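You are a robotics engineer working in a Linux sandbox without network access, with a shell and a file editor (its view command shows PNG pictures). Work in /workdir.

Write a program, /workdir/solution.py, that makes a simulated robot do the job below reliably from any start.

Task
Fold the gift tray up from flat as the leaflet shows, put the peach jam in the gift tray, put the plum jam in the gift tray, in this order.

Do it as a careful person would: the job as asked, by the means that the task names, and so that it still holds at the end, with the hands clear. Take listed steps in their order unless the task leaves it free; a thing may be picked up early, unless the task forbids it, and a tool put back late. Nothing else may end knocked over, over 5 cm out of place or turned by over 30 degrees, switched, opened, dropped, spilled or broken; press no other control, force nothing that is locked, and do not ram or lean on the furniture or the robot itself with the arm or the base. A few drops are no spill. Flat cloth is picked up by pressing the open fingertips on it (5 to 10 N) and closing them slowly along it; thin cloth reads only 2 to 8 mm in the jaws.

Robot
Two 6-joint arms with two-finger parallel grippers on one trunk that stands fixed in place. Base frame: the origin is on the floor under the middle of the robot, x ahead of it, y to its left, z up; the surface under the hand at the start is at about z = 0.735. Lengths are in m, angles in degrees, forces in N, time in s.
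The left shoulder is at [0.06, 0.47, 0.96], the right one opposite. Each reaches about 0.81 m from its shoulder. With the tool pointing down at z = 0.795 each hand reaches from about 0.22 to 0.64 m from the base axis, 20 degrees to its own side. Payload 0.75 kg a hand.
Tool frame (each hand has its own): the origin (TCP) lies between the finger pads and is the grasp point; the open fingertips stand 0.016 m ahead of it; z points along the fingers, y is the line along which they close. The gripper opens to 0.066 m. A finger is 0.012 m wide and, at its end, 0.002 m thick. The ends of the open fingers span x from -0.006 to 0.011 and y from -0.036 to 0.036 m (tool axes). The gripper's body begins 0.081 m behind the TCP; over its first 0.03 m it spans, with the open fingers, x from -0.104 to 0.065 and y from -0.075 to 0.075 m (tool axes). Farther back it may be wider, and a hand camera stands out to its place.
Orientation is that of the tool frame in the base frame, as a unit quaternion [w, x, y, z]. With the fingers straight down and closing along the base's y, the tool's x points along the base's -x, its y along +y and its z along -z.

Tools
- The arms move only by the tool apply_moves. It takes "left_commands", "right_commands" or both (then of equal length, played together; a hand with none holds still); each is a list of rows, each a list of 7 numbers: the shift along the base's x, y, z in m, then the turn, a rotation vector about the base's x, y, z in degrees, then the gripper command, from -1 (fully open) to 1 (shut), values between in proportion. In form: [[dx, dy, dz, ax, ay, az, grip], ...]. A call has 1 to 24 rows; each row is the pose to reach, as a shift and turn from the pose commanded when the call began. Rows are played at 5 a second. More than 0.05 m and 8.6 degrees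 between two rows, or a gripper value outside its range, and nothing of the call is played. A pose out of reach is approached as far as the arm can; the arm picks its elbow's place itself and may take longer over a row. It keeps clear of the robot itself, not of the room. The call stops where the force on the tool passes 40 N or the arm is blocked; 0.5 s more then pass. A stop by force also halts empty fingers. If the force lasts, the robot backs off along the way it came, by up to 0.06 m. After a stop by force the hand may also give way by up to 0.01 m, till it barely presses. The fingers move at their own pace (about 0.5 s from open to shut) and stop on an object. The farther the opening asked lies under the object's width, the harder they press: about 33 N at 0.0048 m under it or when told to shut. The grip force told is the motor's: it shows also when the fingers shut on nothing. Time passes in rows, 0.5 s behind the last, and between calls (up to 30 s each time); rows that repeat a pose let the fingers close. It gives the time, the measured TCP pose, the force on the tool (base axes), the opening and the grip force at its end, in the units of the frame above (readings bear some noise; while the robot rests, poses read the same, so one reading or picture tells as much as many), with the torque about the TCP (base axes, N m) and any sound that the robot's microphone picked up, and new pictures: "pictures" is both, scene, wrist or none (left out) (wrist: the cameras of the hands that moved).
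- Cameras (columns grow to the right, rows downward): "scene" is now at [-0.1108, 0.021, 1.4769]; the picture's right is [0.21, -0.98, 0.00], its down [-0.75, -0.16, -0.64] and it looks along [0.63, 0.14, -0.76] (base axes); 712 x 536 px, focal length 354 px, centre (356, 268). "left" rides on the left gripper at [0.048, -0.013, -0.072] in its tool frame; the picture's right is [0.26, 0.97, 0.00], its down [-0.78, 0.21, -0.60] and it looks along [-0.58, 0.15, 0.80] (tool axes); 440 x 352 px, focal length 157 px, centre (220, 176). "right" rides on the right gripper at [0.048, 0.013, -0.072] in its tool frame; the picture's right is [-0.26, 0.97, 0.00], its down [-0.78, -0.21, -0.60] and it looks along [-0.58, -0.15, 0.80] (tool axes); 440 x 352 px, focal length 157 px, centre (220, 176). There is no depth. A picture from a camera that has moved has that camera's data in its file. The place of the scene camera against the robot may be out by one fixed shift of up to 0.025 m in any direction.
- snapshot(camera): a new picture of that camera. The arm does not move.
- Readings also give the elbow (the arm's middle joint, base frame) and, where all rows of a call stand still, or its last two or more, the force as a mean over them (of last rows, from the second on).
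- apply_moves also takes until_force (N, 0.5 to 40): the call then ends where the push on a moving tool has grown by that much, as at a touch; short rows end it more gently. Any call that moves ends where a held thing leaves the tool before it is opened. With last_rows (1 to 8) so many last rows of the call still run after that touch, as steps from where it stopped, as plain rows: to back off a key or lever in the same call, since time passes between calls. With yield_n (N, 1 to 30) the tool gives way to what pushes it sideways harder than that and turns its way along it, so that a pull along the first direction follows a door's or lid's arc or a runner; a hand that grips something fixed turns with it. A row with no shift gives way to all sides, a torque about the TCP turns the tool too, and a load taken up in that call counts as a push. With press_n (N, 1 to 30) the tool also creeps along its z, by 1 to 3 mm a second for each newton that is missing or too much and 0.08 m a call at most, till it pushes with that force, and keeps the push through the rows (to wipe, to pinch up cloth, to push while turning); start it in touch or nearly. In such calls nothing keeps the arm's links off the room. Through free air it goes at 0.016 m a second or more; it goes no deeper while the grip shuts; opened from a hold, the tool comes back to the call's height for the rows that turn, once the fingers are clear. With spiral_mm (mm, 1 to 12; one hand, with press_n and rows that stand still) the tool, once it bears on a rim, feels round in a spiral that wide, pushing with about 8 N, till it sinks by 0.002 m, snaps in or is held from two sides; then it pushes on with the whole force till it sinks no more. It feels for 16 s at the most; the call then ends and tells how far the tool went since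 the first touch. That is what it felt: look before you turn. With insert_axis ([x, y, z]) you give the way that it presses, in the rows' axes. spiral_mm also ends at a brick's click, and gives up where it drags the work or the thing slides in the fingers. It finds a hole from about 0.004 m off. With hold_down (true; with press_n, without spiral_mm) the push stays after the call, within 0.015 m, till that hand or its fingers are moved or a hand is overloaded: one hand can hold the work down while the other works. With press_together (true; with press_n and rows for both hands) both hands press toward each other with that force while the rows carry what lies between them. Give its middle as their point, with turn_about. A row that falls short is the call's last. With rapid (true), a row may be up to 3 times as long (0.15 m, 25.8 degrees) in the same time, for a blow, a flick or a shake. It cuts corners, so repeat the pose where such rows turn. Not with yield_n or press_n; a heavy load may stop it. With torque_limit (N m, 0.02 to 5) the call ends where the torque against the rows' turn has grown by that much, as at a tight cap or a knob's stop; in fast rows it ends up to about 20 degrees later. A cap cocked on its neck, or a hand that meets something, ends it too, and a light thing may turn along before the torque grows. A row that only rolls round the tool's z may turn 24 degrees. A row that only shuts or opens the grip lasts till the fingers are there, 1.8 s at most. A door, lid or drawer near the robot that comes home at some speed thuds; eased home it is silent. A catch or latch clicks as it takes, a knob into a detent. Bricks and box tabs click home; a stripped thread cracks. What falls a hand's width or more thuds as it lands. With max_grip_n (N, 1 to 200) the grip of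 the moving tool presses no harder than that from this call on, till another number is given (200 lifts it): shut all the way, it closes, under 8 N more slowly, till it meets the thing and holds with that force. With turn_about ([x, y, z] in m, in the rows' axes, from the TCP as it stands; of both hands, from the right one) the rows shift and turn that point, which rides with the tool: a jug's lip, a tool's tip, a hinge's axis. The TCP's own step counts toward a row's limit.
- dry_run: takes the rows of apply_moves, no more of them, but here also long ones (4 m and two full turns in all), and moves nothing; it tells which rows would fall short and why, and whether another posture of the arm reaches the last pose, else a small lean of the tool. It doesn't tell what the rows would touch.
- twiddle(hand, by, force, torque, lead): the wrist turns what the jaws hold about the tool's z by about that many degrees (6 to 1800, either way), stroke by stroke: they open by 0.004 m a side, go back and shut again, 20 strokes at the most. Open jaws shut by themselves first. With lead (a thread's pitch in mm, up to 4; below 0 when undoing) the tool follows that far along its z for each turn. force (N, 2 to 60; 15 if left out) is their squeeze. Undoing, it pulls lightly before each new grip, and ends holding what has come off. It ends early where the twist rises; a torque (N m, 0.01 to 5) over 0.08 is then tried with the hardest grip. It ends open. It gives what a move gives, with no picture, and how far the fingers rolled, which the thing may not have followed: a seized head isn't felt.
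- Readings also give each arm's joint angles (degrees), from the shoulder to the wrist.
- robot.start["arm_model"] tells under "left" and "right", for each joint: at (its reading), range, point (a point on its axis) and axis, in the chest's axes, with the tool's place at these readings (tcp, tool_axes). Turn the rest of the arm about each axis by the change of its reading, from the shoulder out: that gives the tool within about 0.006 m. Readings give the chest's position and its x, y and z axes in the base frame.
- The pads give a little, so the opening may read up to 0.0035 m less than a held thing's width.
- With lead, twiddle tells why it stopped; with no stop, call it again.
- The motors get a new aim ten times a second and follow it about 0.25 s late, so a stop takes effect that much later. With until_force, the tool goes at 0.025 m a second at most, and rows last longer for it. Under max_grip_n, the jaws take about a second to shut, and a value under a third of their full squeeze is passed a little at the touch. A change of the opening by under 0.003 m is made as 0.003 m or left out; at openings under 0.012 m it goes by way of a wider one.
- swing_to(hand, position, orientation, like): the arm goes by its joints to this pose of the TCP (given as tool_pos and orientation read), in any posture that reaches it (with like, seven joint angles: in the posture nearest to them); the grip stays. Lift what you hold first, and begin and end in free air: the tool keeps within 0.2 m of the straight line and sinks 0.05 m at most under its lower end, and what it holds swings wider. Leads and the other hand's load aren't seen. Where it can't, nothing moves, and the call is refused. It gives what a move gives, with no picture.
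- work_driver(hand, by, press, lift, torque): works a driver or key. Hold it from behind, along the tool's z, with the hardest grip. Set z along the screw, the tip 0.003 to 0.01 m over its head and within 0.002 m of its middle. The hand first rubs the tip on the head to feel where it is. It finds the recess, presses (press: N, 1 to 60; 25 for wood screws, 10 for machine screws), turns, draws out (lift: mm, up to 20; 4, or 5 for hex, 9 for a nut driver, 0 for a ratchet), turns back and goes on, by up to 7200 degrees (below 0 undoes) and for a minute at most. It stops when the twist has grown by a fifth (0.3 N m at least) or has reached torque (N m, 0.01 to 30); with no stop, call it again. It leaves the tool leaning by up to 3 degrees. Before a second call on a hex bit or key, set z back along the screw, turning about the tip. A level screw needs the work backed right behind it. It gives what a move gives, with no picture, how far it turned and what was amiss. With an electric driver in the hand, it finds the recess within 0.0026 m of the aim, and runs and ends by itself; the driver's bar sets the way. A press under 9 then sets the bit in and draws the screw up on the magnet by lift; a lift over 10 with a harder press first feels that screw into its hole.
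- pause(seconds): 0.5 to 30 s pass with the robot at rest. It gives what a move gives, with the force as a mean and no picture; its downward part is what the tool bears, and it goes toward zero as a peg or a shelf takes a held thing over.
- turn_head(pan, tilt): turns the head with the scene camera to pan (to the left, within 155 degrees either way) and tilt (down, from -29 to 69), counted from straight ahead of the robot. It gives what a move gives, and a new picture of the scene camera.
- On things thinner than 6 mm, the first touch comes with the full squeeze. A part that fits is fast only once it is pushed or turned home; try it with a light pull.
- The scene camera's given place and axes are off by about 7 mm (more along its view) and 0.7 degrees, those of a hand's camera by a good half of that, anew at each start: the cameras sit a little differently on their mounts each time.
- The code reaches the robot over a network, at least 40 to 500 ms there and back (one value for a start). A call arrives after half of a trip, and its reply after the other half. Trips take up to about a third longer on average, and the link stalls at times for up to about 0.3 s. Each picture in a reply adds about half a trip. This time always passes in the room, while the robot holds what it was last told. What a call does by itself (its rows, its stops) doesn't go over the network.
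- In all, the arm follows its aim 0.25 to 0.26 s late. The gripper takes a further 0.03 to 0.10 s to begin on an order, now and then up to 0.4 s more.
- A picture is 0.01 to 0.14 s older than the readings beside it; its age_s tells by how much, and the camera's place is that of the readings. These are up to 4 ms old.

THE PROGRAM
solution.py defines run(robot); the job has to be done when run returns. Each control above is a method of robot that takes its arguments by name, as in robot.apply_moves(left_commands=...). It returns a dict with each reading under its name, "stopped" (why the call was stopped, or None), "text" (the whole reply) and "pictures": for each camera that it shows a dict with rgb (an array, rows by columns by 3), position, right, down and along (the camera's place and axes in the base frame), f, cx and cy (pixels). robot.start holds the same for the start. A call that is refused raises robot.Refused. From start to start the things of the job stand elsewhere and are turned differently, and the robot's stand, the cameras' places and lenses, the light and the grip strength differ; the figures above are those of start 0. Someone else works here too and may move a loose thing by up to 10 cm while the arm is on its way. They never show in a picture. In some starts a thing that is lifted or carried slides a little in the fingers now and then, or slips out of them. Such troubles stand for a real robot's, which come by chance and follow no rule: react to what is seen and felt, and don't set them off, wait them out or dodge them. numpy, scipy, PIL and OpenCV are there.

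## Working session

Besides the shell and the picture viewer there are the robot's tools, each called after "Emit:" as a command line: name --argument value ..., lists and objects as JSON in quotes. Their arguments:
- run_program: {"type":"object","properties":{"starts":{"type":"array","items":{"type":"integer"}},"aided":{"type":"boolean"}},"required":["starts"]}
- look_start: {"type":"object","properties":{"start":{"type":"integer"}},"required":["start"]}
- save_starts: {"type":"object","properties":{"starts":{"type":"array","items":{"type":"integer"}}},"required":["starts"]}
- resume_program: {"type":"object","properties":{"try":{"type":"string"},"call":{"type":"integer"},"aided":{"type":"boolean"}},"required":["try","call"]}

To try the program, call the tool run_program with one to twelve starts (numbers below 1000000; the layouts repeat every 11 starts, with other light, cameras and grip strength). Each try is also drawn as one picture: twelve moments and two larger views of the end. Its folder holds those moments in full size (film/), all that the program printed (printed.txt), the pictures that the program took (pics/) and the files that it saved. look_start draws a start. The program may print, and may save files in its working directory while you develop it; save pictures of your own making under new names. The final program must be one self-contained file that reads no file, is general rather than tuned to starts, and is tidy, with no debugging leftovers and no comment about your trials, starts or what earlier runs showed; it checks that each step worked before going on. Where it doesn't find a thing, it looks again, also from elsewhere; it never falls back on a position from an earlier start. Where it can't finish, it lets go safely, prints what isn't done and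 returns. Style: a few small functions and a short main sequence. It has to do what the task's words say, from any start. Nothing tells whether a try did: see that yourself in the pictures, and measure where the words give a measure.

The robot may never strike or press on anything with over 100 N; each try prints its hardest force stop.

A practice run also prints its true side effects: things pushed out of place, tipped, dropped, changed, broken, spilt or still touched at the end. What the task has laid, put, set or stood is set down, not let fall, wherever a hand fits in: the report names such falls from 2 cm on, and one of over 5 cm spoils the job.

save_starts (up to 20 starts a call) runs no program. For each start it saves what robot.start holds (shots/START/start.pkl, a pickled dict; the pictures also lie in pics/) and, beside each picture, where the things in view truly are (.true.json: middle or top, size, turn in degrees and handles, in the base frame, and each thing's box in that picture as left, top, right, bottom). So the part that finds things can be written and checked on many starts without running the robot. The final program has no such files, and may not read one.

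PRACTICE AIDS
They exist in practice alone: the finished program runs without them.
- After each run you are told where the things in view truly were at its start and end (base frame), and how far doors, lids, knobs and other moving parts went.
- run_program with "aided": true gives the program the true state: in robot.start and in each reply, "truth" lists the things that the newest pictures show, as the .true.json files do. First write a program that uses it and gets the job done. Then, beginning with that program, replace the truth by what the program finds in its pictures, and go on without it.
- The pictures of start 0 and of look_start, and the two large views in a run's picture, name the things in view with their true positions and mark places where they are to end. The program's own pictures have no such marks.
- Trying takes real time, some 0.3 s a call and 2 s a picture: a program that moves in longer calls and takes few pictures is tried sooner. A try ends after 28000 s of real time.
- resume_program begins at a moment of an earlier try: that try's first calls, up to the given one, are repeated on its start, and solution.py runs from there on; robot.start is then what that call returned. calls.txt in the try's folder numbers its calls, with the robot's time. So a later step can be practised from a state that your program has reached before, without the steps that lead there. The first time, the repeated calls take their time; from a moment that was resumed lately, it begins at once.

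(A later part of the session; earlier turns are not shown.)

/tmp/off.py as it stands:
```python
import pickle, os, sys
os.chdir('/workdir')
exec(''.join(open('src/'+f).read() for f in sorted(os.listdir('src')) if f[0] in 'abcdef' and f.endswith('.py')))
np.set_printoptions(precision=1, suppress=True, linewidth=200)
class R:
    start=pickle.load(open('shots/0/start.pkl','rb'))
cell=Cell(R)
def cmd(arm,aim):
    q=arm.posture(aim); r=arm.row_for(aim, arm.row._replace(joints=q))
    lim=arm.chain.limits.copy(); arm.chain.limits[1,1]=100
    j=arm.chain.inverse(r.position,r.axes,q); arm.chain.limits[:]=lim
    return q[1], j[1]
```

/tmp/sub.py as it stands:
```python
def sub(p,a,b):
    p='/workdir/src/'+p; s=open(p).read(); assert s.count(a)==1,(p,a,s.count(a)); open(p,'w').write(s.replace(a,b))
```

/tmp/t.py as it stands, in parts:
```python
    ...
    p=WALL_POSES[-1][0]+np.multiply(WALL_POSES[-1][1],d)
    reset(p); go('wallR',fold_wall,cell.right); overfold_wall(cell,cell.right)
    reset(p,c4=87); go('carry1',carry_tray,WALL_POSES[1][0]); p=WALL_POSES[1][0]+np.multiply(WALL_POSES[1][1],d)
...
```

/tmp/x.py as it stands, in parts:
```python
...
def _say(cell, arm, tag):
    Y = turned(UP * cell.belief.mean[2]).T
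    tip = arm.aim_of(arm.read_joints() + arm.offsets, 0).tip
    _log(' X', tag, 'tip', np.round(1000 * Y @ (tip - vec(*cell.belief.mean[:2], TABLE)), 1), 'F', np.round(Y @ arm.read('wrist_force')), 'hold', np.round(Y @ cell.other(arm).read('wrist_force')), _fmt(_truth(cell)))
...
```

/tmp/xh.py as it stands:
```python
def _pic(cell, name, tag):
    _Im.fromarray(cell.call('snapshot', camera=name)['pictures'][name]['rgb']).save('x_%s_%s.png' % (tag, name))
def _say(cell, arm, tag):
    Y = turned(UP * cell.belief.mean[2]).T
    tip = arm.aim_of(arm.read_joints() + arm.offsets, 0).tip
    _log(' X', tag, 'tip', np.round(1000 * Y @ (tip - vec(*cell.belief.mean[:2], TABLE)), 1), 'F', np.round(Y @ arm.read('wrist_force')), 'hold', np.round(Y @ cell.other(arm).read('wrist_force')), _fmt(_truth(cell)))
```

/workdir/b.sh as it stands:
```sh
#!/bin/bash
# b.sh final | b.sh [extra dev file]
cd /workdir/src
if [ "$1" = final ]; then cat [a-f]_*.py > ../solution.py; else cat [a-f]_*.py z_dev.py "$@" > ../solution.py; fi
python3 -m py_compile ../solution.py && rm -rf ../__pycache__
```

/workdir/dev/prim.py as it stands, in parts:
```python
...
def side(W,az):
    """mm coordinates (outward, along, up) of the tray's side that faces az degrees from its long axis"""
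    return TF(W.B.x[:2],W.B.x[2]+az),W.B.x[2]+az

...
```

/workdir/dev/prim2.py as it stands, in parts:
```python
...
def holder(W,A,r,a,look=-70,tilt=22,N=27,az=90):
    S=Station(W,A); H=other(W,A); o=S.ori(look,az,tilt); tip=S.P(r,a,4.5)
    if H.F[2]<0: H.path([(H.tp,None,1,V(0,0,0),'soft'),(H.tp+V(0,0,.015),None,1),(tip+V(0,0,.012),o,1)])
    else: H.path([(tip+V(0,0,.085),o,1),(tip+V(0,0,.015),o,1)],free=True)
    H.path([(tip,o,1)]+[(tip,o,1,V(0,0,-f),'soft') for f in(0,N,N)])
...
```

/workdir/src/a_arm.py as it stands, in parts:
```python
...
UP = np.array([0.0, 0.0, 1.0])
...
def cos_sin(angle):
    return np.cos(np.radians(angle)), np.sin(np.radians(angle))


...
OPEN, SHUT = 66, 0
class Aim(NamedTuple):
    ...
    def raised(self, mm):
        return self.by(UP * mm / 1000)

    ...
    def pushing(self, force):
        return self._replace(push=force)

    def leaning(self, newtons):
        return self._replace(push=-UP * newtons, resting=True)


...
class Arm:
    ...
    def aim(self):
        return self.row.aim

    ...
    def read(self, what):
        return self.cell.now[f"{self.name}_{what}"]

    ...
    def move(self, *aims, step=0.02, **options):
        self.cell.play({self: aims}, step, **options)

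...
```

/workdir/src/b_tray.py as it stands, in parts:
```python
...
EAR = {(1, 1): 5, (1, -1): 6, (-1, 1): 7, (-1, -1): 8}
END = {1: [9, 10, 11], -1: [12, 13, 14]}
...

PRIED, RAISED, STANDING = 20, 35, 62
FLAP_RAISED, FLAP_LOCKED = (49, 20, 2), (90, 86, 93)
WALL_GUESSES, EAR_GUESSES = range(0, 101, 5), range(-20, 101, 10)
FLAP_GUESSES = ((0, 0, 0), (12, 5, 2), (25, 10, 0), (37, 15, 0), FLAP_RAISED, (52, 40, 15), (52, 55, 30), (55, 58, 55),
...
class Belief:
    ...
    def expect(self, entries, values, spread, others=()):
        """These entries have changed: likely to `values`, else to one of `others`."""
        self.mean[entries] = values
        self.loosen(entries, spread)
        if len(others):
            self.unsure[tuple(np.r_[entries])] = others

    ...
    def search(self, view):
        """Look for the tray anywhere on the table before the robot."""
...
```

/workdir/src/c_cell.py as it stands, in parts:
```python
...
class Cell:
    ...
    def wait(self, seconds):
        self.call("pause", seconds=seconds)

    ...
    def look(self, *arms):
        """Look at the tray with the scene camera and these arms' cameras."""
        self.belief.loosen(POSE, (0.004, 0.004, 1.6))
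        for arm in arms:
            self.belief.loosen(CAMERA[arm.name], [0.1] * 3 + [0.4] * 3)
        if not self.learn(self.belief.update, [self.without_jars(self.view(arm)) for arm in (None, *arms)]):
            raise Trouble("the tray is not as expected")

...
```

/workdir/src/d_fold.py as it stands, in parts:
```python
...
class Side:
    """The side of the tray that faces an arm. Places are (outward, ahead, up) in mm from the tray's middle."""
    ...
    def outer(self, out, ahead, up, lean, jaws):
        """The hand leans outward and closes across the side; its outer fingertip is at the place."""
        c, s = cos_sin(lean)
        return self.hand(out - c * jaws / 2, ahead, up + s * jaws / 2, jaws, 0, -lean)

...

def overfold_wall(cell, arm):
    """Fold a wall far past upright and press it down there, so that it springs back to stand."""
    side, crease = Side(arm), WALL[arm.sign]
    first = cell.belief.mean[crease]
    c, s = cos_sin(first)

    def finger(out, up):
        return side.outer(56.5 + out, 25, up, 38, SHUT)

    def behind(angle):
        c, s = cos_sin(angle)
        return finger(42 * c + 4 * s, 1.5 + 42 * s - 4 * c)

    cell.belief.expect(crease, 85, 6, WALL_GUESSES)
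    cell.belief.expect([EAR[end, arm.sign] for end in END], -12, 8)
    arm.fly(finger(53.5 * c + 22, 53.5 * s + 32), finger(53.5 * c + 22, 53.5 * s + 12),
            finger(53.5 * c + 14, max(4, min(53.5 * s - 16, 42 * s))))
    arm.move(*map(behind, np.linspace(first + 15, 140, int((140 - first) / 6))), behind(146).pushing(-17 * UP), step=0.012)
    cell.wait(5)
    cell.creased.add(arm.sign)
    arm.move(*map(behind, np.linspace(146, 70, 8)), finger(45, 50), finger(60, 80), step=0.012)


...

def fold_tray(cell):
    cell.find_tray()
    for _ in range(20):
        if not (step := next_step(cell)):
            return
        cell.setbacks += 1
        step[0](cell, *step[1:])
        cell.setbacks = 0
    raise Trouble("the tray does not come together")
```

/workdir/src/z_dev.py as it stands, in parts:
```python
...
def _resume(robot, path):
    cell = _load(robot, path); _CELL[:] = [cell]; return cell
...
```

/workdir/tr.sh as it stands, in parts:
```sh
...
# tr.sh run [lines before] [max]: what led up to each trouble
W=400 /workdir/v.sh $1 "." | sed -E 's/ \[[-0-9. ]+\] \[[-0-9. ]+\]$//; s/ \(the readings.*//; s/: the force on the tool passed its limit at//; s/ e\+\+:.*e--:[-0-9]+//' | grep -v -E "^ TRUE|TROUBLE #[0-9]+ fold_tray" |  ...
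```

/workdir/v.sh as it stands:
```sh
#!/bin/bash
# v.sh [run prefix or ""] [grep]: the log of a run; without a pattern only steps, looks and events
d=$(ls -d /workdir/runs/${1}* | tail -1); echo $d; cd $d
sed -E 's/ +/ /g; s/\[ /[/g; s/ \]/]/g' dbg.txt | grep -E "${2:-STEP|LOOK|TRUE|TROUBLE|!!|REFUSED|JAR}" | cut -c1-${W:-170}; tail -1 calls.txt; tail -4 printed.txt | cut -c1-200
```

```bash
cd /workdir; for s in 086_start101 086_start102 086_start107 086_start105 082_start101 082_start107; do W=300 ./v.sh $s "." | sed -E 's/ \[[-0-9. ]+\] \[[-0-9. ]+\]$//; s/ \(the readings.*//; s/e\+\+:[-0-9]+ e\+-:[-0-9]+ //' | awk '/STEP .* fold_end left/{p=1} p{print; if(/TROUBLE|seat_tabs/) exit}' | grep -E "STEP|LOOK|TRUE|roll_flap|!!|raise_flap \[-(192|134)|grip_wall \[30 -?57" | cut -c1-150; echo; done
```

```text
STEP #164 fold_end left
 LOOK #169 slr pts 489 agr 0.95 (330 -100 -91) w+:76 w-:80 e-+:80 e--:80
 TRUE (330 -100 -91) w+:76 w-:80 e-+:82 e--:79
 #178 l raise_flap [-192 -12 28] d [1 3 2] F10 w65.9 | (329 -98 -90) w+:82 w-:73 e-+:82 e--:79
 #185 l raise_flap [-134 -12 139] d [-1 1 -1] F13 w66.0 hold [0 2 14] | (331 -101 -90) w+:80 w-:90 e-+:82 e--:86 o-:50 t-:20
 LOOK #190 sl pts 293 agr 0.90 (331 -48 -90) w+:81 w-:89 e-+:80 e--:80 o-:49 t-:20
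 TRUE (331 -48 -90) w+:80 w-:90 e-+:82 e--:86 o-:49 t-:20
 #191 l roll_flap [-186 0 63] d [-2 -1 -2] F4 w60.1 hold [-3 2 12] | (331 -48 -90) w+:80 w-:90 e-+:82 e--:86 o-:49 t-:20
 #192 l roll_flap [-82 0 15] d [-1 -2 -3] F13 w37.4 hold [-3 1 12] | (331 -48 -90) w+:82 w-:90 e-+:89 e--:89 o-:88 t-:74 i-:81
 #193 l roll_flap [-95 0 15] d [0 -2 -6] F23 w17.2 hold [-2 0 13] | (330 -48 -90) w+:82 w-:91 e-+:90 e--:90 o-:90 t-:70 i-:110

STEP #156 fold_end left
 LOOK #161 slr pts 497 agr 0.95 (333 -102 -91) w+:76 w-:79 e-+:81 e--:80
 TRUE (334 -104 -91) w+:76 w-:79 e-+:79 e--:79
 #163 r grip_wall [30 57 25] d [-2 -2 2] F4 w1.8 | (333 -103 -91) w+:88 w-:79 e-+:79 e--:79
 #170 l raise_flap [-192 -12 28] d [0 1 0] F11 w65.8 | (331 -103 -91) w+:81 w-:73 e-+:79 e--:79
 #177 l raise_flap [-134 -12 139] d [0 0 1] F14 w66.1 hold [2 0 16] | (336 -104 -91) w+:78 w-:90 e-+:79 e--:87 o-:50 t-:19
 LOOK #182 sl pts 303 agr 0.91 (334 -50 -90) w+:79 w-:91 e-+:81 e--:80 o-:50 t-:20
 TRUE (335 -52 -91) w+:78 w-:90 e-+:79 e--:87 o-:49 t-:19
 #183 l roll_flap [-187 0 63] d [0 2 0] F5 w59.8 hold [1 0 14] | (335 -52 -91) w+:78 w-:90 e-+:79 e--:87 o-:49 t-:19
 #184 l roll_flap [-82 0 15] d [2 -1 -1] F14 w36.7 hold [-1 0 14] | (335 -52 -91) w+:79 w-:90 e-+:89 e--:89 o-:89 t-:54 i-:99
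 #185 l roll_flap [-95 0 15] d [4 -4 -6] F26 w18.5 hold [-3 0 13] | (334 -51 -90) w+:80 w-:92 e-+:90 e--:90 o-:90 t-:54 i-:122

STEP #155 fold_end left
 LOOK #160 slr pts 481 agr 0.96 (341 -103 -90) w+:76 w-:78 e-+:81 e--:77
 TRUE (338 -102 -90) w+:76 w-:79 e-+:81 e--:76
 #162 r grip_wall [30 57 25] d [-1 1 1] F10 w2.0 | (340 -102 -89) w+:90 w-:79 e-+:81 e--:76
 #166 r grip_wall [30 -57 25] d [0 2 1] F8 w2.0 | (342 -102 -89) w+:82 w-:90 e-+:81 e--:76
 #169 l raise_flap [-192 -12 28] d [-4 0 -2] F9 w65.7 | (337 -101 -89) w+:82 w-:72 e-+:81 e--:76
 #176 l raise_flap [-134 -12 139] d [0 1 0] F13 w66.1 hold [3 -1 17] | (340 -104 -89) w+:80 w-:90 e-+:81 e--:87 o-:50 t-:19
 LOOK #181 sl pts 296 agr 0.92 (344 -50 -90) w+:80 w-:90 e-+:81 e--:76 o-:50 t-:20
 TRUE (341 -49 -90) w+:80 w-:90 e-+:81 e--:86 o-:49 t-:19
 #182 l roll_flap [-187 0 63] d [-1 1 -1] F4 w59.9 hold [1 1 17] | (341 -49 -90) w+:80 w-:90 e-+:81 e--:86 o-:49 t-:19
 #183 l roll_flap [-82 0 15] d [2 -3 -2] F14 w37.1 hold [-1 0 16] | (341 -49 -90) w+:80 w-:90 e-+:89 e--:89 o-:88 t-:67 i-:89
 #184 l roll_flap [-95 0 15] d [4 -4 -5] F23 w18.4 hold [-1 0 15] | (340 -48 -89) w+:81 w-:92 e-+:90 e--:90 o-:90 t-:66 i-:112

STEP #155 fold_end left
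 LOOK #160 slr pts 471 agr 0.95 (339 -100 -91) w+:75 w-:79 e-+:80 e--:82
 TRUE (339 -108 -92) w+:76 w-:80 e-+:82 e--:81
 #166 r grip_wall [30 -57 25] d [-2 1 2] F7 w1.7 | (341 -107 -92) w+:82 w-:90 e-+:82 e--:81
 #169 l raise_flap [-192 -12 28] d [2 1 1] F9 w66.1 | (337 -107 -92) w+:82 w-:74 e-+:82 e--:81
 #176 l raise_flap [-134 -12 139] d [2 1 3] F13 w66.1 hold [4 -1 16] | (340 -108 -92) w+:81 w-:91 e-+:82 e--:87 o-:50 t-:18
 LOOK #181 sl pts 290 agr 0.89 (340 -49 -91) w+:82 w-:90 e-+:80 e--:81 o-:49 t-:20
 TRUE (340 -56 -92) w+:81 w-:90 e-+:82 e--:87 o-:49 t-:18
 #182 l roll_flap [-187 0 63] d [0 0 2] F5 w59.9 hold [-5 2 16] | (340 -56 -92) w+:81 w-:90 e-+:82 e--:87 o-:49 t-:18
 #183 l roll_flap [-82 0 15] d [0 0 -2] F13 w37.2 hold [1 -1 13] | (340 -57 -92) w+:84 w-:90 e-+:90 e--:89 o-:89 t-:89 i-:67
 #184 l roll_flap [-95 0 15] d [2 -2 -4] F21 w16.8 hold [-1 -2 14] | (339 -56 -91) w+:84 w-:91 e-+:90 e--:90 o-:90 t-:73 i-:108

STEP #453 fold_end left
 LOOK #458 slr pts 490 agr 0.95 (338 -98 -90) w+:79 w-:84 e-+:80 e--:80
 TRUE (338 -98 -90) w+:79 w-:84 e-+:83 e--:79
 #460 r grip_wall [30 57 25] d [2 2 -1] F14 w2.0 | (340 -97 -90) w+:88 w-:84 e-+:83 e--:79
 #467 l raise_flap [-192 -12 21] d [2 2 2] F9 w66.0 | (337 -96 -90) w+:87 w-:77 e-+:83 e--:79
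 #474 l raise_flap [-134 -12 139] d [1 2 3] F14 w65.7 hold [2 -1 15] | (338 -98 -91) w+:85 w-:90 e-+:83 e--:86 o-:50 t-:19
 LOOK #479 sl pts 307 agr 0.89 (341 -47 -90) w+:85 w-:89 e-+:80 e--:80 o-:50 t-:19
 TRUE (340 -48 -90) w+:85 w-:89 e-+:83 e--:86 o-:49 t-:19
 #480 l roll_flap [-186 0 63] d [-3 1 1] F5 w59.5 hold [-3 2 13] | (340 -48 -90) w+:85 w-:89 e-+:83 e--:86 o-:49 t-:19
 #481 l roll_flap [-82 0 15] d [2 -1 -3] F14 w37.4 hold [-3 3 13] | (340 -48 -90) w+:86 w-:89 e-+:90 e--:90 o-:90 t-:99 i-:53
 #482 l roll_flap [-95 0 15] d [2 -4 -4] F22 w17.5 hold [-3 2 12] | (339 -47 -90) w+:86 w-:89 e-+:90 e--:90 o-:90 t-:70 i-:107

STEP #536 fold_end left
 LOOK #541 slr pts 489 agr 0.96 (350 -103 -91) w+:77 w-:82 e-+:81 e--:79
 TRUE (347 -102 -90) w+:78 w-:83 e-+:84 e--:79
 #547 r grip_wall [30 -57 25] d [-1 0 -1] F7 w2.0 | (349 -101 -90) w+:87 w-:89 e-+:84 e--:79
 #550 l raise_flap [-192 -12 21] d [0 1 0] F9 w66.1 | (348 -98 -90) w+:87 w-:76 e-+:84 e--:79
 #557 l raise_flap [-134 -12 139] d [2 2 1] F13 w66.1 hold [-1 2 13] | (348 -101 -90) w+:86 w-:89 e-+:85 e--:86 o-:50 t-:23
 LOOK #562 sl pts 307 agr 0.91 (353 -49 -90) w+:86 w-:89 e-+:81 e--:79 o-:48 t-:26
 TRUE (349 -47 -90) w+:86 w-:89 e-+:84 e--:86 o-:49 t-:23
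 #563 l roll_flap [-184 0 63] d [-1 2 1] F4 w59.9 hold [3 -2 12] | (349 -47 -90) w+:86 w-:89 e-+:84 e--:86 o-:49 t-:23
 #564 l roll_flap [-82 0 15] d [1 -1 -4] F14 w37.1 hold [1 0 14] | (349 -47 -90) w+:86 w-:89 e-+:90 e--:90 o-:90 t-:99 i-:59
 #565 l roll_flap [-95 0 15] d [3 -2 -4] F16 w18.4 hold [-4 3 16] | (348 -46 -89) w+:86 w-:89 e-+:90 e--:90 o-:90 t-:77 i-:103
```

```bash
cd /workdir; cp /tmp/xh.py /tmp/x.py; cat >> /tmp/x.py <<'EOF'
def run(robot):
    cell = _resume(robot, '/workdir/runs/082_start107/state113.pkl')
    arm = cell.left; side = Side(arm)
    def finger(out, up): return side.outer(56.5 + out, 25, up, 38, SHUT)
    def behind(angle, r=42):
        c, s = cos_sin(angle)
        return finger(r * c + 4 * s, 1.5 + r * s - 4 * c)
    def back(top):
        arm.move(*map(behind, np.linspace(top, 70, 8)), step=0.012); cell.wait(1); _say(cell, arm, 'rest')
    first = 42
    for top, r, f in (150, 45, 14), (154, 45, 14), (154, 45, 20), (158, 45, 20), (160, 45, 24):
        arm.move(*[behind(a, r) for a in np.linspace(first, 140, 16)], behind(144, r).pushing(-f * UP), *[behind(top, r).pushing(-f * UP)] * 2, step=0.012); _say(cell, arm, 'push %d %d %d' % (top, r, f))
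        cell.wait(5); _say(cell, arm, 'w5'); back(146); first = 76
EOF
./b.sh /tmp/x.py
```

```text
(no output)
```

Emit:
resume_program --try "082_start107" --call 113 --aided true

```text
start 107: the program crashed; ended at 289 s after 17 calls; force stops 1, the hardest at 40 N; side effects: gift tray is still touched; gift tray front is still touched; picture: runs/087_start107/film.png
truly, at the start (base frame, m): gift tray middle [0.451, -0.083, 0.736], turned 97.0 degrees; peach jam middle [0.389, 0.352, 0.782], turned -138.0 degrees; gift tray inside top [0.447, -0.084, 0.738], turned 97.0 degrees; plum jam middle [0.451, 0.261, 0.782], turned -158.0 degrees; gift tray back wall middle [0.369, -0.094, 0.736], turned to -0.0 degrees (shut 90.0, open 0.0); gift tray right back ear middle [0.355, 0.02, 0.736], turned to -0.0 degrees (shut 90.0, open 0.0); small jam board middle [0.42, 0.306, 0.741], turned -146.0 degrees; gift tray right inner wall middle [0.428, 0.095, 0.736], turned to -0.0 degrees (shut 90.0, open 0.0); gift tray right wall top middle [0.432, 0.066, 0.736], turned to -0.0 degrees (shut 90.0, open 0.0); gift tray left back ear middle [0.385, -0.207, 0.736], turned to 0.0 degrees (shut 90.0, open 0.0); gift tray right outer wall middle [0.436, 0.036, 0.736], turned to 0.0 degrees (shut 90.0, open 0.0); gift tray left outer wall middle [0.467, -0.202, 0.736], turned to 0.0 degrees (shut 90.0, open 0.0); gift tray right front ear middle [0.517, 0.041, 0.736], turned to -0.0 degrees (shut 90.0, open 0.0); gift tray left wall top middle [0.47, -0.232, 0.736], turned to -0.0 degrees (shut 90.0, open 0.0); gift tray front wall middle [0.534, -0.072, 0.736], turned to -0.0 degrees (shut 90.0, open 0.0); gift tray left inner wall middle [0.474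, -0.261, 0.736], turned to -0.0 degrees (shut 90.0, open 0.0)
truly, at the end (base frame, m): gift tray middle [0.408, -0.096, 0.736], turned 176.0 degrees; peach jam middle [0.389, 0.352, 0.782], turned -138.0 degrees; gift tray inside top [0.407, -0.1, 0.738], turned 176.0 degrees; plum jam middle [0.451, 0.261, 0.782], turned -158.0 degrees; gift tray front wall middle [0.41, -0.064, 0.746], turned to 158.0 degrees (shut 90.0, open 0.0); gift tray back wall middle [0.404, -0.159, 0.762], turned to 76.2 degrees (shut 90.0, open 0.0); gift tray left front ear middle [0.507, -0.06, 0.768], turned to -72.7 degrees (shut 90.0, open 0.0); gift tray right front ear middle [0.313, -0.048, 0.768], turned to -72.7 degrees (shut 90.0, open 0.0); gift tray left outer wall middle [0.527, -0.104, 0.737], turned to 0.1 degrees (shut 90.0, open 0.0); gift tray right outer wall middle [0.288, -0.088, 0.737], turned to 0.4 degrees (shut 90.0, open 0.0); gift tray right back ear middle [0.289, -0.157, 0.76], turned to -13.7 degrees (shut 90.0, open 0.0); gift tray left wall top middle [0.557, -0.106, 0.737], turned to 0.1 degrees (shut 90.0, open 0.0); gift tray right wall top middle [0.258, -0.086, 0.737], turned to -0.0 degrees (shut 90.0, open 0.0); gift tray left back ear middle [0.517, -0.171, 0.76], turned to -13.7 degrees (shut 90.0, open 0.0); gift tray left inner wall middle [0.586, -0.108, 0.737], turned to 0.0 degrees (shut 90.0, open 0.0); gift tray right inner wall middle [0.229, -0.084, 0.737], turned to -0.0 degrees (shut 90.0, open 0.0)
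truly, parts that move: gift tray back wall turns from 90 (shut) to 0 (open) degrees: -0 at the start, -0 to 76.3 on the way, 76.2 at the end; gift tray right back ear turns from 90 (shut) to 0 (open) degrees: -0 at the start, -13.7 to -0 on the way, -13.7 at the end; gift tray right inner wall turns from 90 (shut) to 0 (open) degrees: -0 at the start, -0 to -0 on the way, -0 at the end; gift tray right wall top turns from 90 (shut) to 0 (open) degrees: -0 at the start, -0 to -0 on the way, -0 at the end; gift tray left back ear turns from 90 (shut) to 0 (open) degrees: 0 at the start, -13.7 to 0 on the way, -13.7 at the end; gift tray right outer wall turns from 90 (shut) to 0 (open) degrees: 0 at the start, 0 to 0.5 on the way, 0.4 at the end; gift tray left outer wall turns from 90 (shut) to 0 (open) degrees: 0 at the start, 0 to 0.4 on the way, 0.1 at the end; gift tray right front ear turns from 90 (shut) to 0 (open) degrees: -0 at the start, -76.8 to 0.3 on the way, -72.7 at the end
Traceback (most recent call last):
  File "solution.py", line 1401, in run
    arm.move(*[behind(a, r) for a in np.linspace(first, 140, 16)], behind(144, r).pushing(-f * UP), *[behind(top, r).pushing(-f * UP)] * 2, step=0.012); _say(cell, arm, 'push %d %d %d' % (top, r, f))
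    ~~~~~~~~^^^^^^^^^^^^^^^^^^^^^^^^^^^^^^^^^^^^^^^^^^^^^^^^^^^^^^^^^^^^^^^^^^^^^^^^^^^^^^^^^^^^^^^^^^^^^^^^^^^^^^^^^^^^^^^^^^^^^^^^^^^^^^^^^^^^^^^^^^^
  File "solution.py", line 227, in move
    self.cell.play({self: aims}, step, **options)
    ~~~~~~~~~~~~~~^^^^^^^^^^^^^^^^^^^^^^^^^^^^^^^
  File "solution.py", line 1336, in _play
    try: _play0(cell, aims, *a, **k)
         ~~~~~~^^^^^^^^^^^^^^^^^^^^^
  File "solution.py", line 660, in play
    self.take_stop(stop, harmless="left the tool" in stop and not carrying)
    ~~~~~~~~~~~~~~^^^^^^^^^^^^^^^^^^^^^^^^^^^^^^^^^^^^^^^^^^^^^^^^^^^^^^^^^
  File "solution.py", line 667, in take_stop
    raise Trouble(stop)
<run_path>.Trouble: stopped in row 23 (left hand): the force on the tool passed its limit at 40 N (the readings are from after the stop); the commanded pose is now the measured one
```

```bash
cd /workdir; ./v.sh 087 " X [^(]|!!" | cut -c1-120
```

```text
/workdir/runs/087_start107
 X push 150 45 14 tip [28.7 26. 25.1] F [-11. 17. 18.] hold [1. -1. 13.] (406 -94 -3) w+:144 w-:76 e++:-18 e+-:-14 e-+:-
 X w5 tip [28.5 24.8 23.6] F [-3. 8. 15.] hold [1. -3. 14.] (406 -94 -3) w+:147 w-:76 e++:-28 e+-:-14 e-+:-28 e--:-14
 X rest tip [27.3 74.1 42.3] F [12. -10. -6.] hold [1. -2. 14.] (406 -94 -3) w+:86 w-:76 e++:-12 e+-:-14 e-+:-12 e--:-14
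 X push 154 45 14 tip [25.8 23.8 22.8] F [-13. 19. 19.] hold [1. -1. 13.] (406 -94 -3) w+:148 w-:76 e++:-30 e+-:-14 e-+:
 X w5 tip [25.8 22.8 21.] F [-2. 6. 13.] hold [-0. -3. 14.] (406 -94 -3) w+:152 w-:76 e++:-49 e+-:-14 e-+:-49 e--:-14
 X rest tip [26.1 74.2 42.9] F [12. -10. -6.] hold [1. -2. 14.] (406 -94 -3) w+:90 w-:76 e++:-24 e+-:-14 e-+:-24 e--:-14
 X push 154 45 20 tip [24.5 25.7 18.8] F [-10. 13. 21.] hold [2. -0. 14.] (406 -94 -3) w+:153 w-:76 e++:-49 e+-:-14 e-+:
 X w5 tip [24.2 24.3 15.6] F [-4. 5. 16.] hold [1. -2. 14.] (406 -94 -3) w+:159 w-:76 e++:-72 e+-:-14 e-+:-72 e--:-14
 X rest tip [25.2 74.7 42.3] F [12. -11. -5.] hold [0. -3. 14.] (406 -94 -3) w+:94 w-:76 e++:-39 e+-:-14 e-+:-39 e--:-14
 X push 158 45 20 tip [24.1 26.4 13.7] F [-15. 21. 22.] hold [2. -1. 11.] (406 -94 -3) w+:160 w-:76 e++:-75 e+-:-14 e-+:
 X w5 tip [24.3 26.1 13.6] F [-12. 17. 22.] hold [-0. -2. 13.] (407 -95 -3) w+:160 w-:76 e++:-77 e+-:-14 e-+:-77 e--:-14
 X rest tip [26.5 74.8 42.9] F [13. -10. -6.] hold [-0. -2. 14.] (407 -95 -3) w+:96 w-:76 e++:-43 e+-:-14 e-+:-43 e--:-1
 #130 !! stopped in row 23 (left hand): the force on the tool passed its limit at 40 N (the readings are from after the 
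130 288.5 s apply_moves
    ~~~~~~~~~~~~~~^^^^^^^^^^^^^^^^^^^^^^^^^^^^^^^^^^^^^^^^^^^^^^^^^^^^^^^^^
  File "solution.py", line 667, in take_stop
    raise Trouble(stop)
<run_path>.Trouble: stopped in row 23 (left hand): the force on the tool passed its limit at 40 N (the readings are from
```

```bash
cd /workdir; for s in 086_start101 086_start102 086_start107 086_start105 082_start16 081_start9 081_start10 081_start17 081_start11; do echo $s $(./v.sh $s "LOOK|TRUE|overfold" | grep -A2 -E "overfold_wall \[25 -?11[0-9] 80" | grep -E "LOOK|TRUE" | sed -E 's/.*\) //; s/ e[-+][-+]:[-0-9]+//g; s/ \[.*//' | tr '\n' '|') $(python3 - <<EOF
import re
t=[l for l in open('/workdir/runs/$s/dbg.txt') if 'overfold_wall' in l]
print([re.search(r'F\d+',l)[0]+' '+re.search(r'w[-+]:1\d\d',l)[0] for l in t if re.search(r'w[-+]:1\d\d',l)])
EOF
); done
```

```text
086_start101 w-:84|w-:84|w+:82 w-:77|w+:82 w-:76| ['F19 w-:139', 'F18 w+:138']
086_start102 w-:84|w-:84|w+:81 w-:77|w+:81 w-:77| ['F20 w-:141', 'F22 w+:137']
086_start107 w-:82|w-:82|w+:82 w-:76|w+:82 w-:75| ['F18 w-:138', 'F15 w+:138']
086_start105 w-:84|w-:84|w+:83 w-:77|w+:82 w-:76| ['F20 w-:141', 'F16 w+:138']
082_start16 w-:87|w-:87|w+:87 w-:78|w+:87 w-:77| ['F26 w-:144', 'F34 w+:144']
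081_start9 w-:87|w-:87|w+:86 w-:78|w+:86 w-:77| ['F28 w-:143', 'F32 w+:143']
081_start10 w-:87|w-:87|w+:86 w-:76|w+:86 w-:76| ['F27 w-:145', 'F33 w+:144']
081_start17 w-:87|w-:87|w+:85 w-:77|w+:85 w-:78| ['F27 w-:144', 'F27 w+:143']
081_start11 w-:90|w-:90|w+:87 w-:78|w+:86 w-:77| ['F28 w-:147', 'F33 w+:144']
```

```bash
cd /workdir; for s in 086_start101 086_start107 086_start102 086_start105; do W=300 ./v.sh $s "." | sed -E 's/ \[[-0-9. ]+\] \[[-0-9. ]+\]$//; s/ \(the readings.*//; s/e\+\+:[-0-9]+ e\+-:[-0-9]+ //; s/: the force on the tool passed its limit at//' | awk '/l roll_flap \[-95/{p=1} p{print; n++; if(/TROUBLE|release_wall/ || n>16) exit}' | cut -c1-140; echo; done
```

```text
 #193 l roll_flap [-95 0 15] d [0 -2 -6] F23 w17.2 hold [-2 0 13] | (330 -48 -90) w+:82 w-:91 e-+:90 e--:90 o-:90 t-:70 i-:110
 #194 l seat_tabs [-90 0 26] d [2 -3 0] F18 w16.6 hold [-2 1 12] | (330 -48 -90) w+:82 w-:91 e-+:89 e--:90 o-:89 t-:64 i-:104
 #195 l seat_tabs [-90 0 26] d [0 -1 0] F3 w8.5 hold [-1 1 13] | (331 -49 -90) w+:82 w-:91 e-+:90 e--:90 o-:90 t-:66 i-:114
 #196 l seat_tabs [-90 0 26] d [0 -1 1] F3 w8.5 hold [-2 0 12] | (331 -49 -90) w+:82 w-:92 e-+:90 e--:90 o-:90 t-:66 i-:114
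 #197 l seat_tabs [-90 0 12] d [0 -1 12] F31 w8.5 hold [0 2 11] | (331 -48 -90) w+:82 w-:90 e-+:90 e--:90 o-:90 t-:66 i-:113
 #198 l seat_tabs [-90 0 12] d [-3 -2 -5] F9 w24.6 hold [0 1 12] | (331 -49 -90) w+:82 w-:90 e-+:89 e--:90 o-:90 t-:66 i-:107
 #199 l seat_tabs [-90 0 26] d [3 -2 -2] F18 w17.9 hold [-2 1 12] | (331 -49 -90) w+:82 w-:91 e-+:89 e--:90 o-:89 t-:60 i-:106
 #200 l seat_tabs [-90 0 26] d [0 -1 -1] F9 w8.5 hold [-1 1 12] | (331 -49 -91) w+:82 w-:90 e-+:90 e--:90 o-:90 t-:63 i-:116
 #201 l seat_tabs [-90 0 26] d [0 -1 -1] F10 w8.5 hold [-1 1 12] | (331 -49 -91) w+:82 w-:90 e-+:90 e--:90 o-:90 t-:63 i-:117
 #202 l seat_tabs [-90 0 12] d [1 0 12] F30 w8.5 hold [-1 2 12] | (331 -49 -91) w+:82 w-:90 e-+:90 e--:90 o-:90 t-:66 i-:114
 #203 l seat_tabs [-90 0 12] d [-4 -4 -8] F6 w24.2 hold [-1 1 12] | (331 -49 -91) w+:82 w-:90 e-+:90 e--:90 o-:90 t-:66 i-:110
 #204 l press_ridge [-88 0 64] d [-2 -2 -1] F6 w0.0 hold [-2 1 12] | (331 -49 -91) w+:82 w-:90 e-+:82 e--:86 o-:50 t-:42 i-:73
 #205 l press_ridge [-88 0 81] d [1 -2 0] F6 w0.0 hold [0 1 13] | (331 -49 -91) w+:82 w-:90 e-+:82 e--:87 o-:52 t-:40 i-:69
 #206 l fold_end [-152 -12 98] d [1 1 2] F13 w40.0 hold [-1 1 12] | (331 -49 -91) w+:82 w-:90 e-+:82 e--:87 o-:52 t-:40 i-:69
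 #207 r release_wall [31 -58 25] d [0 -1 -1] F4 w33.9 | (331 -49 -91) w+:82 w-:84 e-+:82 e--:82 o-:52 t-:40 i-:69

 #184 l roll_flap [-95 0 15] d [4 -4 -5] F23 w18.4 hold [-1 0 15] | (340 -48 -89) w+:81 w-:92 e-+:90 e--:90 o-:90 t-:66 i-:112
 #185 l seat_tabs [-90 0 26] d [4 -3 -1] F17 w17.8 hold [-1 1 16] | (340 -48 -89) w+:82 w-:91 e-+:89 e--:90 o-:89 t-:60 i-:109
 #186 l seat_tabs [-90 0 26] d [2 -2 0] F12 w8.3 hold [0 1 17] | (340 -49 -89) w+:82 w-:91 e-+:90 e--:90 o-:90 t-:62 i-:117
 #187 l seat_tabs [-90 0 26] d [2 -2 0] F11 w8.3 hold [0 0 17] | (340 -49 -89) w+:82 w-:91 e-+:90 e--:90 o-:90 t-:62 i-:117
 #188 l seat_tabs [-90 0 12] d [2 -1 9] F24 w8.6 hold [1 1 17] | (340 -49 -89) w+:82 w-:90 e-+:90 e--:90 o-:90 t-:63 i-:117
 #189 l seat_tabs [-90 0 12] d [1 -3 -4] F6 w24.7 hold [0 1 17] | (340 -49 -89) w+:82 w-:90 e-+:90 e--:90 o-:90 t-:61 i-:111
 #190 l seat_tabs [-90 0 26] d [2 -4 -2] F17 w17.8 hold [1 1 16] | (340 -48 -89) w+:82 w-:90 e-+:90 e--:90 o-:90 t-:57 i-:114
 #191 l seat_tabs [-90 0 26] d [2 -3 0] F13 w8.3 hold [0 1 17] | (340 -49 -89) w+:82 w-:90 e-+:90 e--:90 o-:90 t-:60 i-:120
 #192 l seat_tabs [-90 0 26] d [2 -3 0] F11 w8.3 hold [1 1 16] | (340 -49 -89) w+:82 w-:90 e-+:90 e--:90 o-:90 t-:60 i-:120
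 #193 l seat_tabs [-90 0 12] d [2 -2 -2] F11 w9.0 hold [0 0 16] | (340 -48 -89) w+:82 w-:90 e-+:90 e--:90 o-:90 t-:64 i-:116
 #194 l seat_tabs [-90 0 12] d [0 -3 -6] F7 w23.9 hold [0 0 16] | (340 -48 -89) w+:82 w-:90 e-+:90 e--:90 o-:90 t-:61 i-:112
 #195 l press_ridge [-88 0 64] d [1 -1 0] F5 w0.0 hold [1 -1 17] | (340 -48 -89) w+:82 w-:90 e-+:81 e--:86 o-:50 t-:39 i-:78
 #196 l press_ridge [-88 0 81] d [3 -1 1] F5 w0.0 hold [1 0 16] | (340 -48 -89) w+:82 w-:90 e-+:81 e--:86 o-:52 t-:36 i-:71
 #197 l fold_end [-152 -12 98] d [1 -2 0] F11 w40.0 hold [0 0 17] | (340 -48 -89) w+:82 w-:90 e-+:81 e--:86 o-:52 t-:36 i-:71
 #198 r release_wall [30 -60 25] d [0 0 -1] F5 w33.8 | (340 -48 -89) w+:82 w-:82 e-+:81 e--:81 o-:52 t-:36 i-:71

 #185 l roll_flap [-95 0 15] d [4 -4 -6] F26 w18.5 hold [-3 0 13] | (334 -51 -90) w+:80 w-:92 e-+:90 e--:90 o-:90 t-:54 i-:122
 #186 l seat_tabs [-90 0 26] d [4 -2 0] F19 w18.2 hold [-2 -1 12] | (334 -51 -90) w+:81 w-:92 e-+:90 e--:90 o-:90 t-:49 i-:118
 #187 l seat_tabs [-90 0 26] d [1 -1 -1] F7 w8.4 hold [-1 -1 13] | (334 -51 -90) w+:81 w-:92 e-+:90 e--:90 o-:90 t-:57 i-:122
 #188 l seat_tabs [-90 0 26] d [1 -1 -1] F7 w8.0 hold [-3 -1 14] | (334 -51 -90) w+:81 w-:92 e-+:90 e--:90 o-:90 t-:58 i-:121
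 #189 l seat_tabs [-90 0 12] d [2 0 12] F27 w8.4 hold [-1 1 14] | (334 -52 -90) w+:81 w-:92 e-+:90 e--:90 o-:90 t-:60 i-:120
 #190 l seat_tabs [-90 0 12] d [-1 -1 -4] F7 w24.5 hold [-1 -1 14] | (334 -52 -90) w+:82 w-:91 e-+:90 e--:90 o-:90 t-:56 i-:117
 #191 l seat_tabs [-90 0 26] d [3 -2 -2] F19 w18.5 hold [0 -1 15] | (334 -52 -90) w+:82 w-:92 e-+:90 e--:90 o-:90 t-:52 i-:117
 #192 l seat_tabs [-90 0 26] d [2 -2 -1] F6 w8.4 hold [0 -2 14] | (335 -52 -90) w+:82 w-:92 e-+:90 e--:90 o-:90 t-:58 i-:121
 #193 l seat_tabs [-90 0 26] d [2 -2 -1] F7 w8.4 hold [-1 -1 15] | (335 -52 -90) w+:82 w-:92 e-+:90 e--:90 o-:90 t-:59 i-:121
 #194 l seat_tabs [-90 0 12] d [2 -1 12] F28 w8.4 hold [0 -1 13] | (335 -52 -91) w+:82 w-:92 e-+:90 e--:90 o-:90 t-:60 i-:119
 #195 l seat_tabs [-90 0 12] d [-1 -3 -7] F3 w24.5 hold [-1 -1 15] | (335 -52 -91) w+:82 w-:91 e-+:90 e--:90 o-:90 t-:57 i-:117
 #196 l press_ridge [-88 0 64] d [1 1 0] F5 w0.0 hold [-1 -1 14] | (335 -52 -91) w+:81 w-:91 e-+:79 e--:87 o-:49 t-:36 i-:79
 #197 l press_ridge [-88 0 81] d [1 -1 -2] F7 w0.0 hold [0 1 15] | (335 -52 -91) w+:81 w-:91 e-+:80 e--:87 o-:50 t-:33 i-:71
 #198 l fold_end [-152 -12 98] d [1 1 0] F13 w39.9 hold [-1 -1 13] | (335 -52 -91) w+:81 w-:91 e-+:80 e--:87 o-:50 t-:33 i-:71
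 #199 r release_wall [30 -58 25] d [0 0 -2] F3 w33.9 | (335 -52 -91) w+:81 w-:84 e-+:80 e--:82 o-:50 t-:33 i-:71

 #184 l roll_flap [-95 0 15] d [2 -2 -4] F21 w16.8 hold [-1 -2 14] | (339 -56 -91) w+:84 w-:91 e-+:90 e--:90 o-:90 t-:73 i-:108
 #185 l seat_tabs [-90 0 26] d [1 0 -2] F17 w16.2 hold [0 0 14] | (339 -56 -91) w+:84 w-:91 e-+:90 e--:90 o-:90 t-:73 i-:106
 #186 l seat_tabs [-90 0 26] d [0 0 -2] F2 w8.4 hold [-1 -2 14] | (339 -56 -91) w+:83 w-:91 e-+:90 e--:90 o-:90 t-:74 i-:106
 #187 l seat_tabs [-90 0 26] d [0 0 -2] F3 w8.4 hold [0 -1 14] | (339 -56 -91) w+:83 w-:91 e-+:90 e--:90 o-:90 t-:74 i-:106
 #188 l seat_tabs [-90 0 12] d [1 1 11] F25 w8.4 hold [-2 -1 14] | (339 -56 -91) w+:83 w-:90 e-+:90 e--:90 o-:90 t-:75 i-:106
 #189 l seat_tabs [-90 0 12] d [-3 -2 -6] F3 w23.5 hold [0 -1 14] | (339 -56 -91) w+:83 w-:90 e-+:90 e--:90 o-:90 t-:75 i-:104
 #190 l seat_tabs [-90 0 26] d [0 0 -2] F15 w17.4 hold [-1 -1 14] | (339 -56 -91) w+:83 w-:90 e-+:90 e--:90 o-:90 t-:75 i-:104
 #191 l seat_tabs [-90 0 26] d [1 -1 -1] F5 w8.4 hold [0 -1 15] | (339 -56 -91) w+:83 w-:90 e-+:90 e--:90 o-:90 t-:75 i-:105
 #192 l seat_tabs [-90 0 26] d [1 -1 -1] F5 w8.4 hold [-1 -1 15] | (339 -56 -91) w+:83 w-:91 e-+:90 e--:90 o-:90 t-:75 i-:105
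 #193 l seat_tabs [-90 0 12] d [1 -1 12] F28 w8.4 hold [-1 1 13] | (339 -56 -91) w+:83 w-:90 e-+:90 e--:90 o-:90 t-:76 i-:105
 #194 l seat_tabs [-90 0 12] d [-3 -2 -7] F11 w24.4 hold [0 0 16] | (339 -56 -91) w+:83 w-:90 e-+:90 e--:90 o-:90 t-:76 i-:103
 #195 l press_ridge [-88 0 64] d [1 1 0] F5 w0.0 hold [-1 -1 15] | (339 -56 -91) w+:83 w-:90 e-+:90 e--:90 o-:90 t-:76 i-:103
 #196 !! heard: click, click
 #196 l press_ridge [-88 0 81] d [1 1 1] F9 w0.0 hold [-1 0 15] | (339 -56 -91) w+:88 w-:90 e-+:90 e--:90 o-:90 t-:82 i-:98
 #197 l fold_end [-152 -12 98] d [1 0 0] F12 w40.0 hold [0 0 15] | (339 -56 -91) w+:88 w-:90 e-+:90 e--:90 o-:90 t-:82 i-:98
 #198 r release_wall [31 -57 25] d [-1 -1 -1] F6 w33.9 | (339 -56 -91) w+:88 w-:90 e-+:90 e--:90 o-:90 t-:82 i-:98
```

```bash
cd /workdir; cat > /tmp/ed.py <<'EOF'
exec(open('/tmp/sub.py').read())
sub('d_fold.py','''def overfold_wall(cell, arm):''','''def overfold_wall(cell, arm, last):''')
sub('d_fold.py','''        return finger(42 * c + 4 * s, 1.5 + 42 * s - 4 * c)

    cell.belief.expect(crease, 85, 6, WALL_GUESSES)
    cell.belief.expect([EAR[end, arm.sign] for end in END], -12, 8)
''','''        return finger(44.5 * c + 4 * s, 1.5 + 44.5 * s - 4 * c)

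    cell.belief.expect(crease, 88, 6, WALL_GUESSES)
    cell.belief.expect([EAR[end, arm.sign] for end in END], -20, 10)
''')
sub('d_fold.py','''    arm.move(*map(behind, np.linspace(first + 15, 140, int((140 - first) / 6))), behind(146).pushing(-17 * UP), step=0.012)
    cell.wait(5)
    cell.creased.add(arm.sign)
    arm.move(*map(behind, np.linspace(146, 70, 8)), finger(45, 50), finger(60, 80), step=0.012)
''','''    arm.move(*map(behind, np.linspace(first + 15, 140, int((140 - first) / 6))),
             *(behind(angle).pushing(-15 * UP) for angle in (144, last)), step=0.012)
    cell.wait(6)
    arm.move(*map(behind, np.linspace(last, 70, 9)), finger(45, 50), finger(60, 80), step=0.012)
''')
sub('d_fold.py','''    overfold_wall(cell, arm)
    holder.move(holder.aim.leaning(0), holder.aim.raised(85))
    cell.look(*cell.arms)
''','''    for last in 152, 155, 158:
        overfold_wall(cell, arm, last)
        cell.look(arm)
        if cell.belief.mean[crease] > UPRIGHT:
            break
    cell.creased.add(arm.sign)
    holder.move(holder.aim.leaning(0), holder.aim.raised(85))
''')
sub('b_tray.py','PRIED, RAISED, STANDING = 20, 35, 62','PRIED, RAISED, STANDING, UPRIGHT = 20, 35, 62, 87')
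sub('b_tray.py','range(-20, 101, 10)','range(-40, 101, 10)')
EOF
python3 /tmp/ed.py && ./b.sh; sed -i 's/overfold_wall(cell,cell.right)/overfold_wall(cell,cell.right,158)/' /tmp/t.py
cat > /workdir/sum.sh <<'EOF'
#!/bin/bash
# sum.sh prefix: one line of key numbers per run
python3 - "$@" <<'PY'
import sys,glob,re
for p in sys.argv[1:]:
  for d in sorted(glob.glob('/workdir/runs/%s*'%p)):
    L=open(d+'/dbg.txt').read().split('\n'); out=[]
    def g(l,*k): return ' '.join((re.search(re.escape(x)+r':-?\d+',l) or [x+':0'])[0] for x in k)
    for i,l in enumerate(L):
        if re.search(r'overfold_wall \[ *25 +-?1[01]\d +80',l): out.append(g(l,'w-','e--') if ' r ' in l else g(l,'w+','e++'))
        if re.search(r'roll_flap \[ *-?82',l): out.append('roll '+g(l,'w+',*(('t-','i-') if ' l ' in l else ('t+','i+'))))
        if 'click' in l: out.append('CLICK@'+L[i+1].split()[2])
        if l.startswith('STEP') and re.search('shove|carry|ears',l): out.append(l.split()[2][:5].replace('fold_','ears'))
        if l.startswith('TROUBLE') and 'fold_tray' not in l: out.append('!!'+l.split()[1]+':'+next(x for x in L[i-1::-1] if re.match(r'  #\d+ [lr] ',x)).split()[2]+':'+' '.join(l.split()[3:10]))
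    print(d.split('/')[-1],'|'.join(out))
PY
EOF
chmod +x sum.sh
```

```text
(no output)
```

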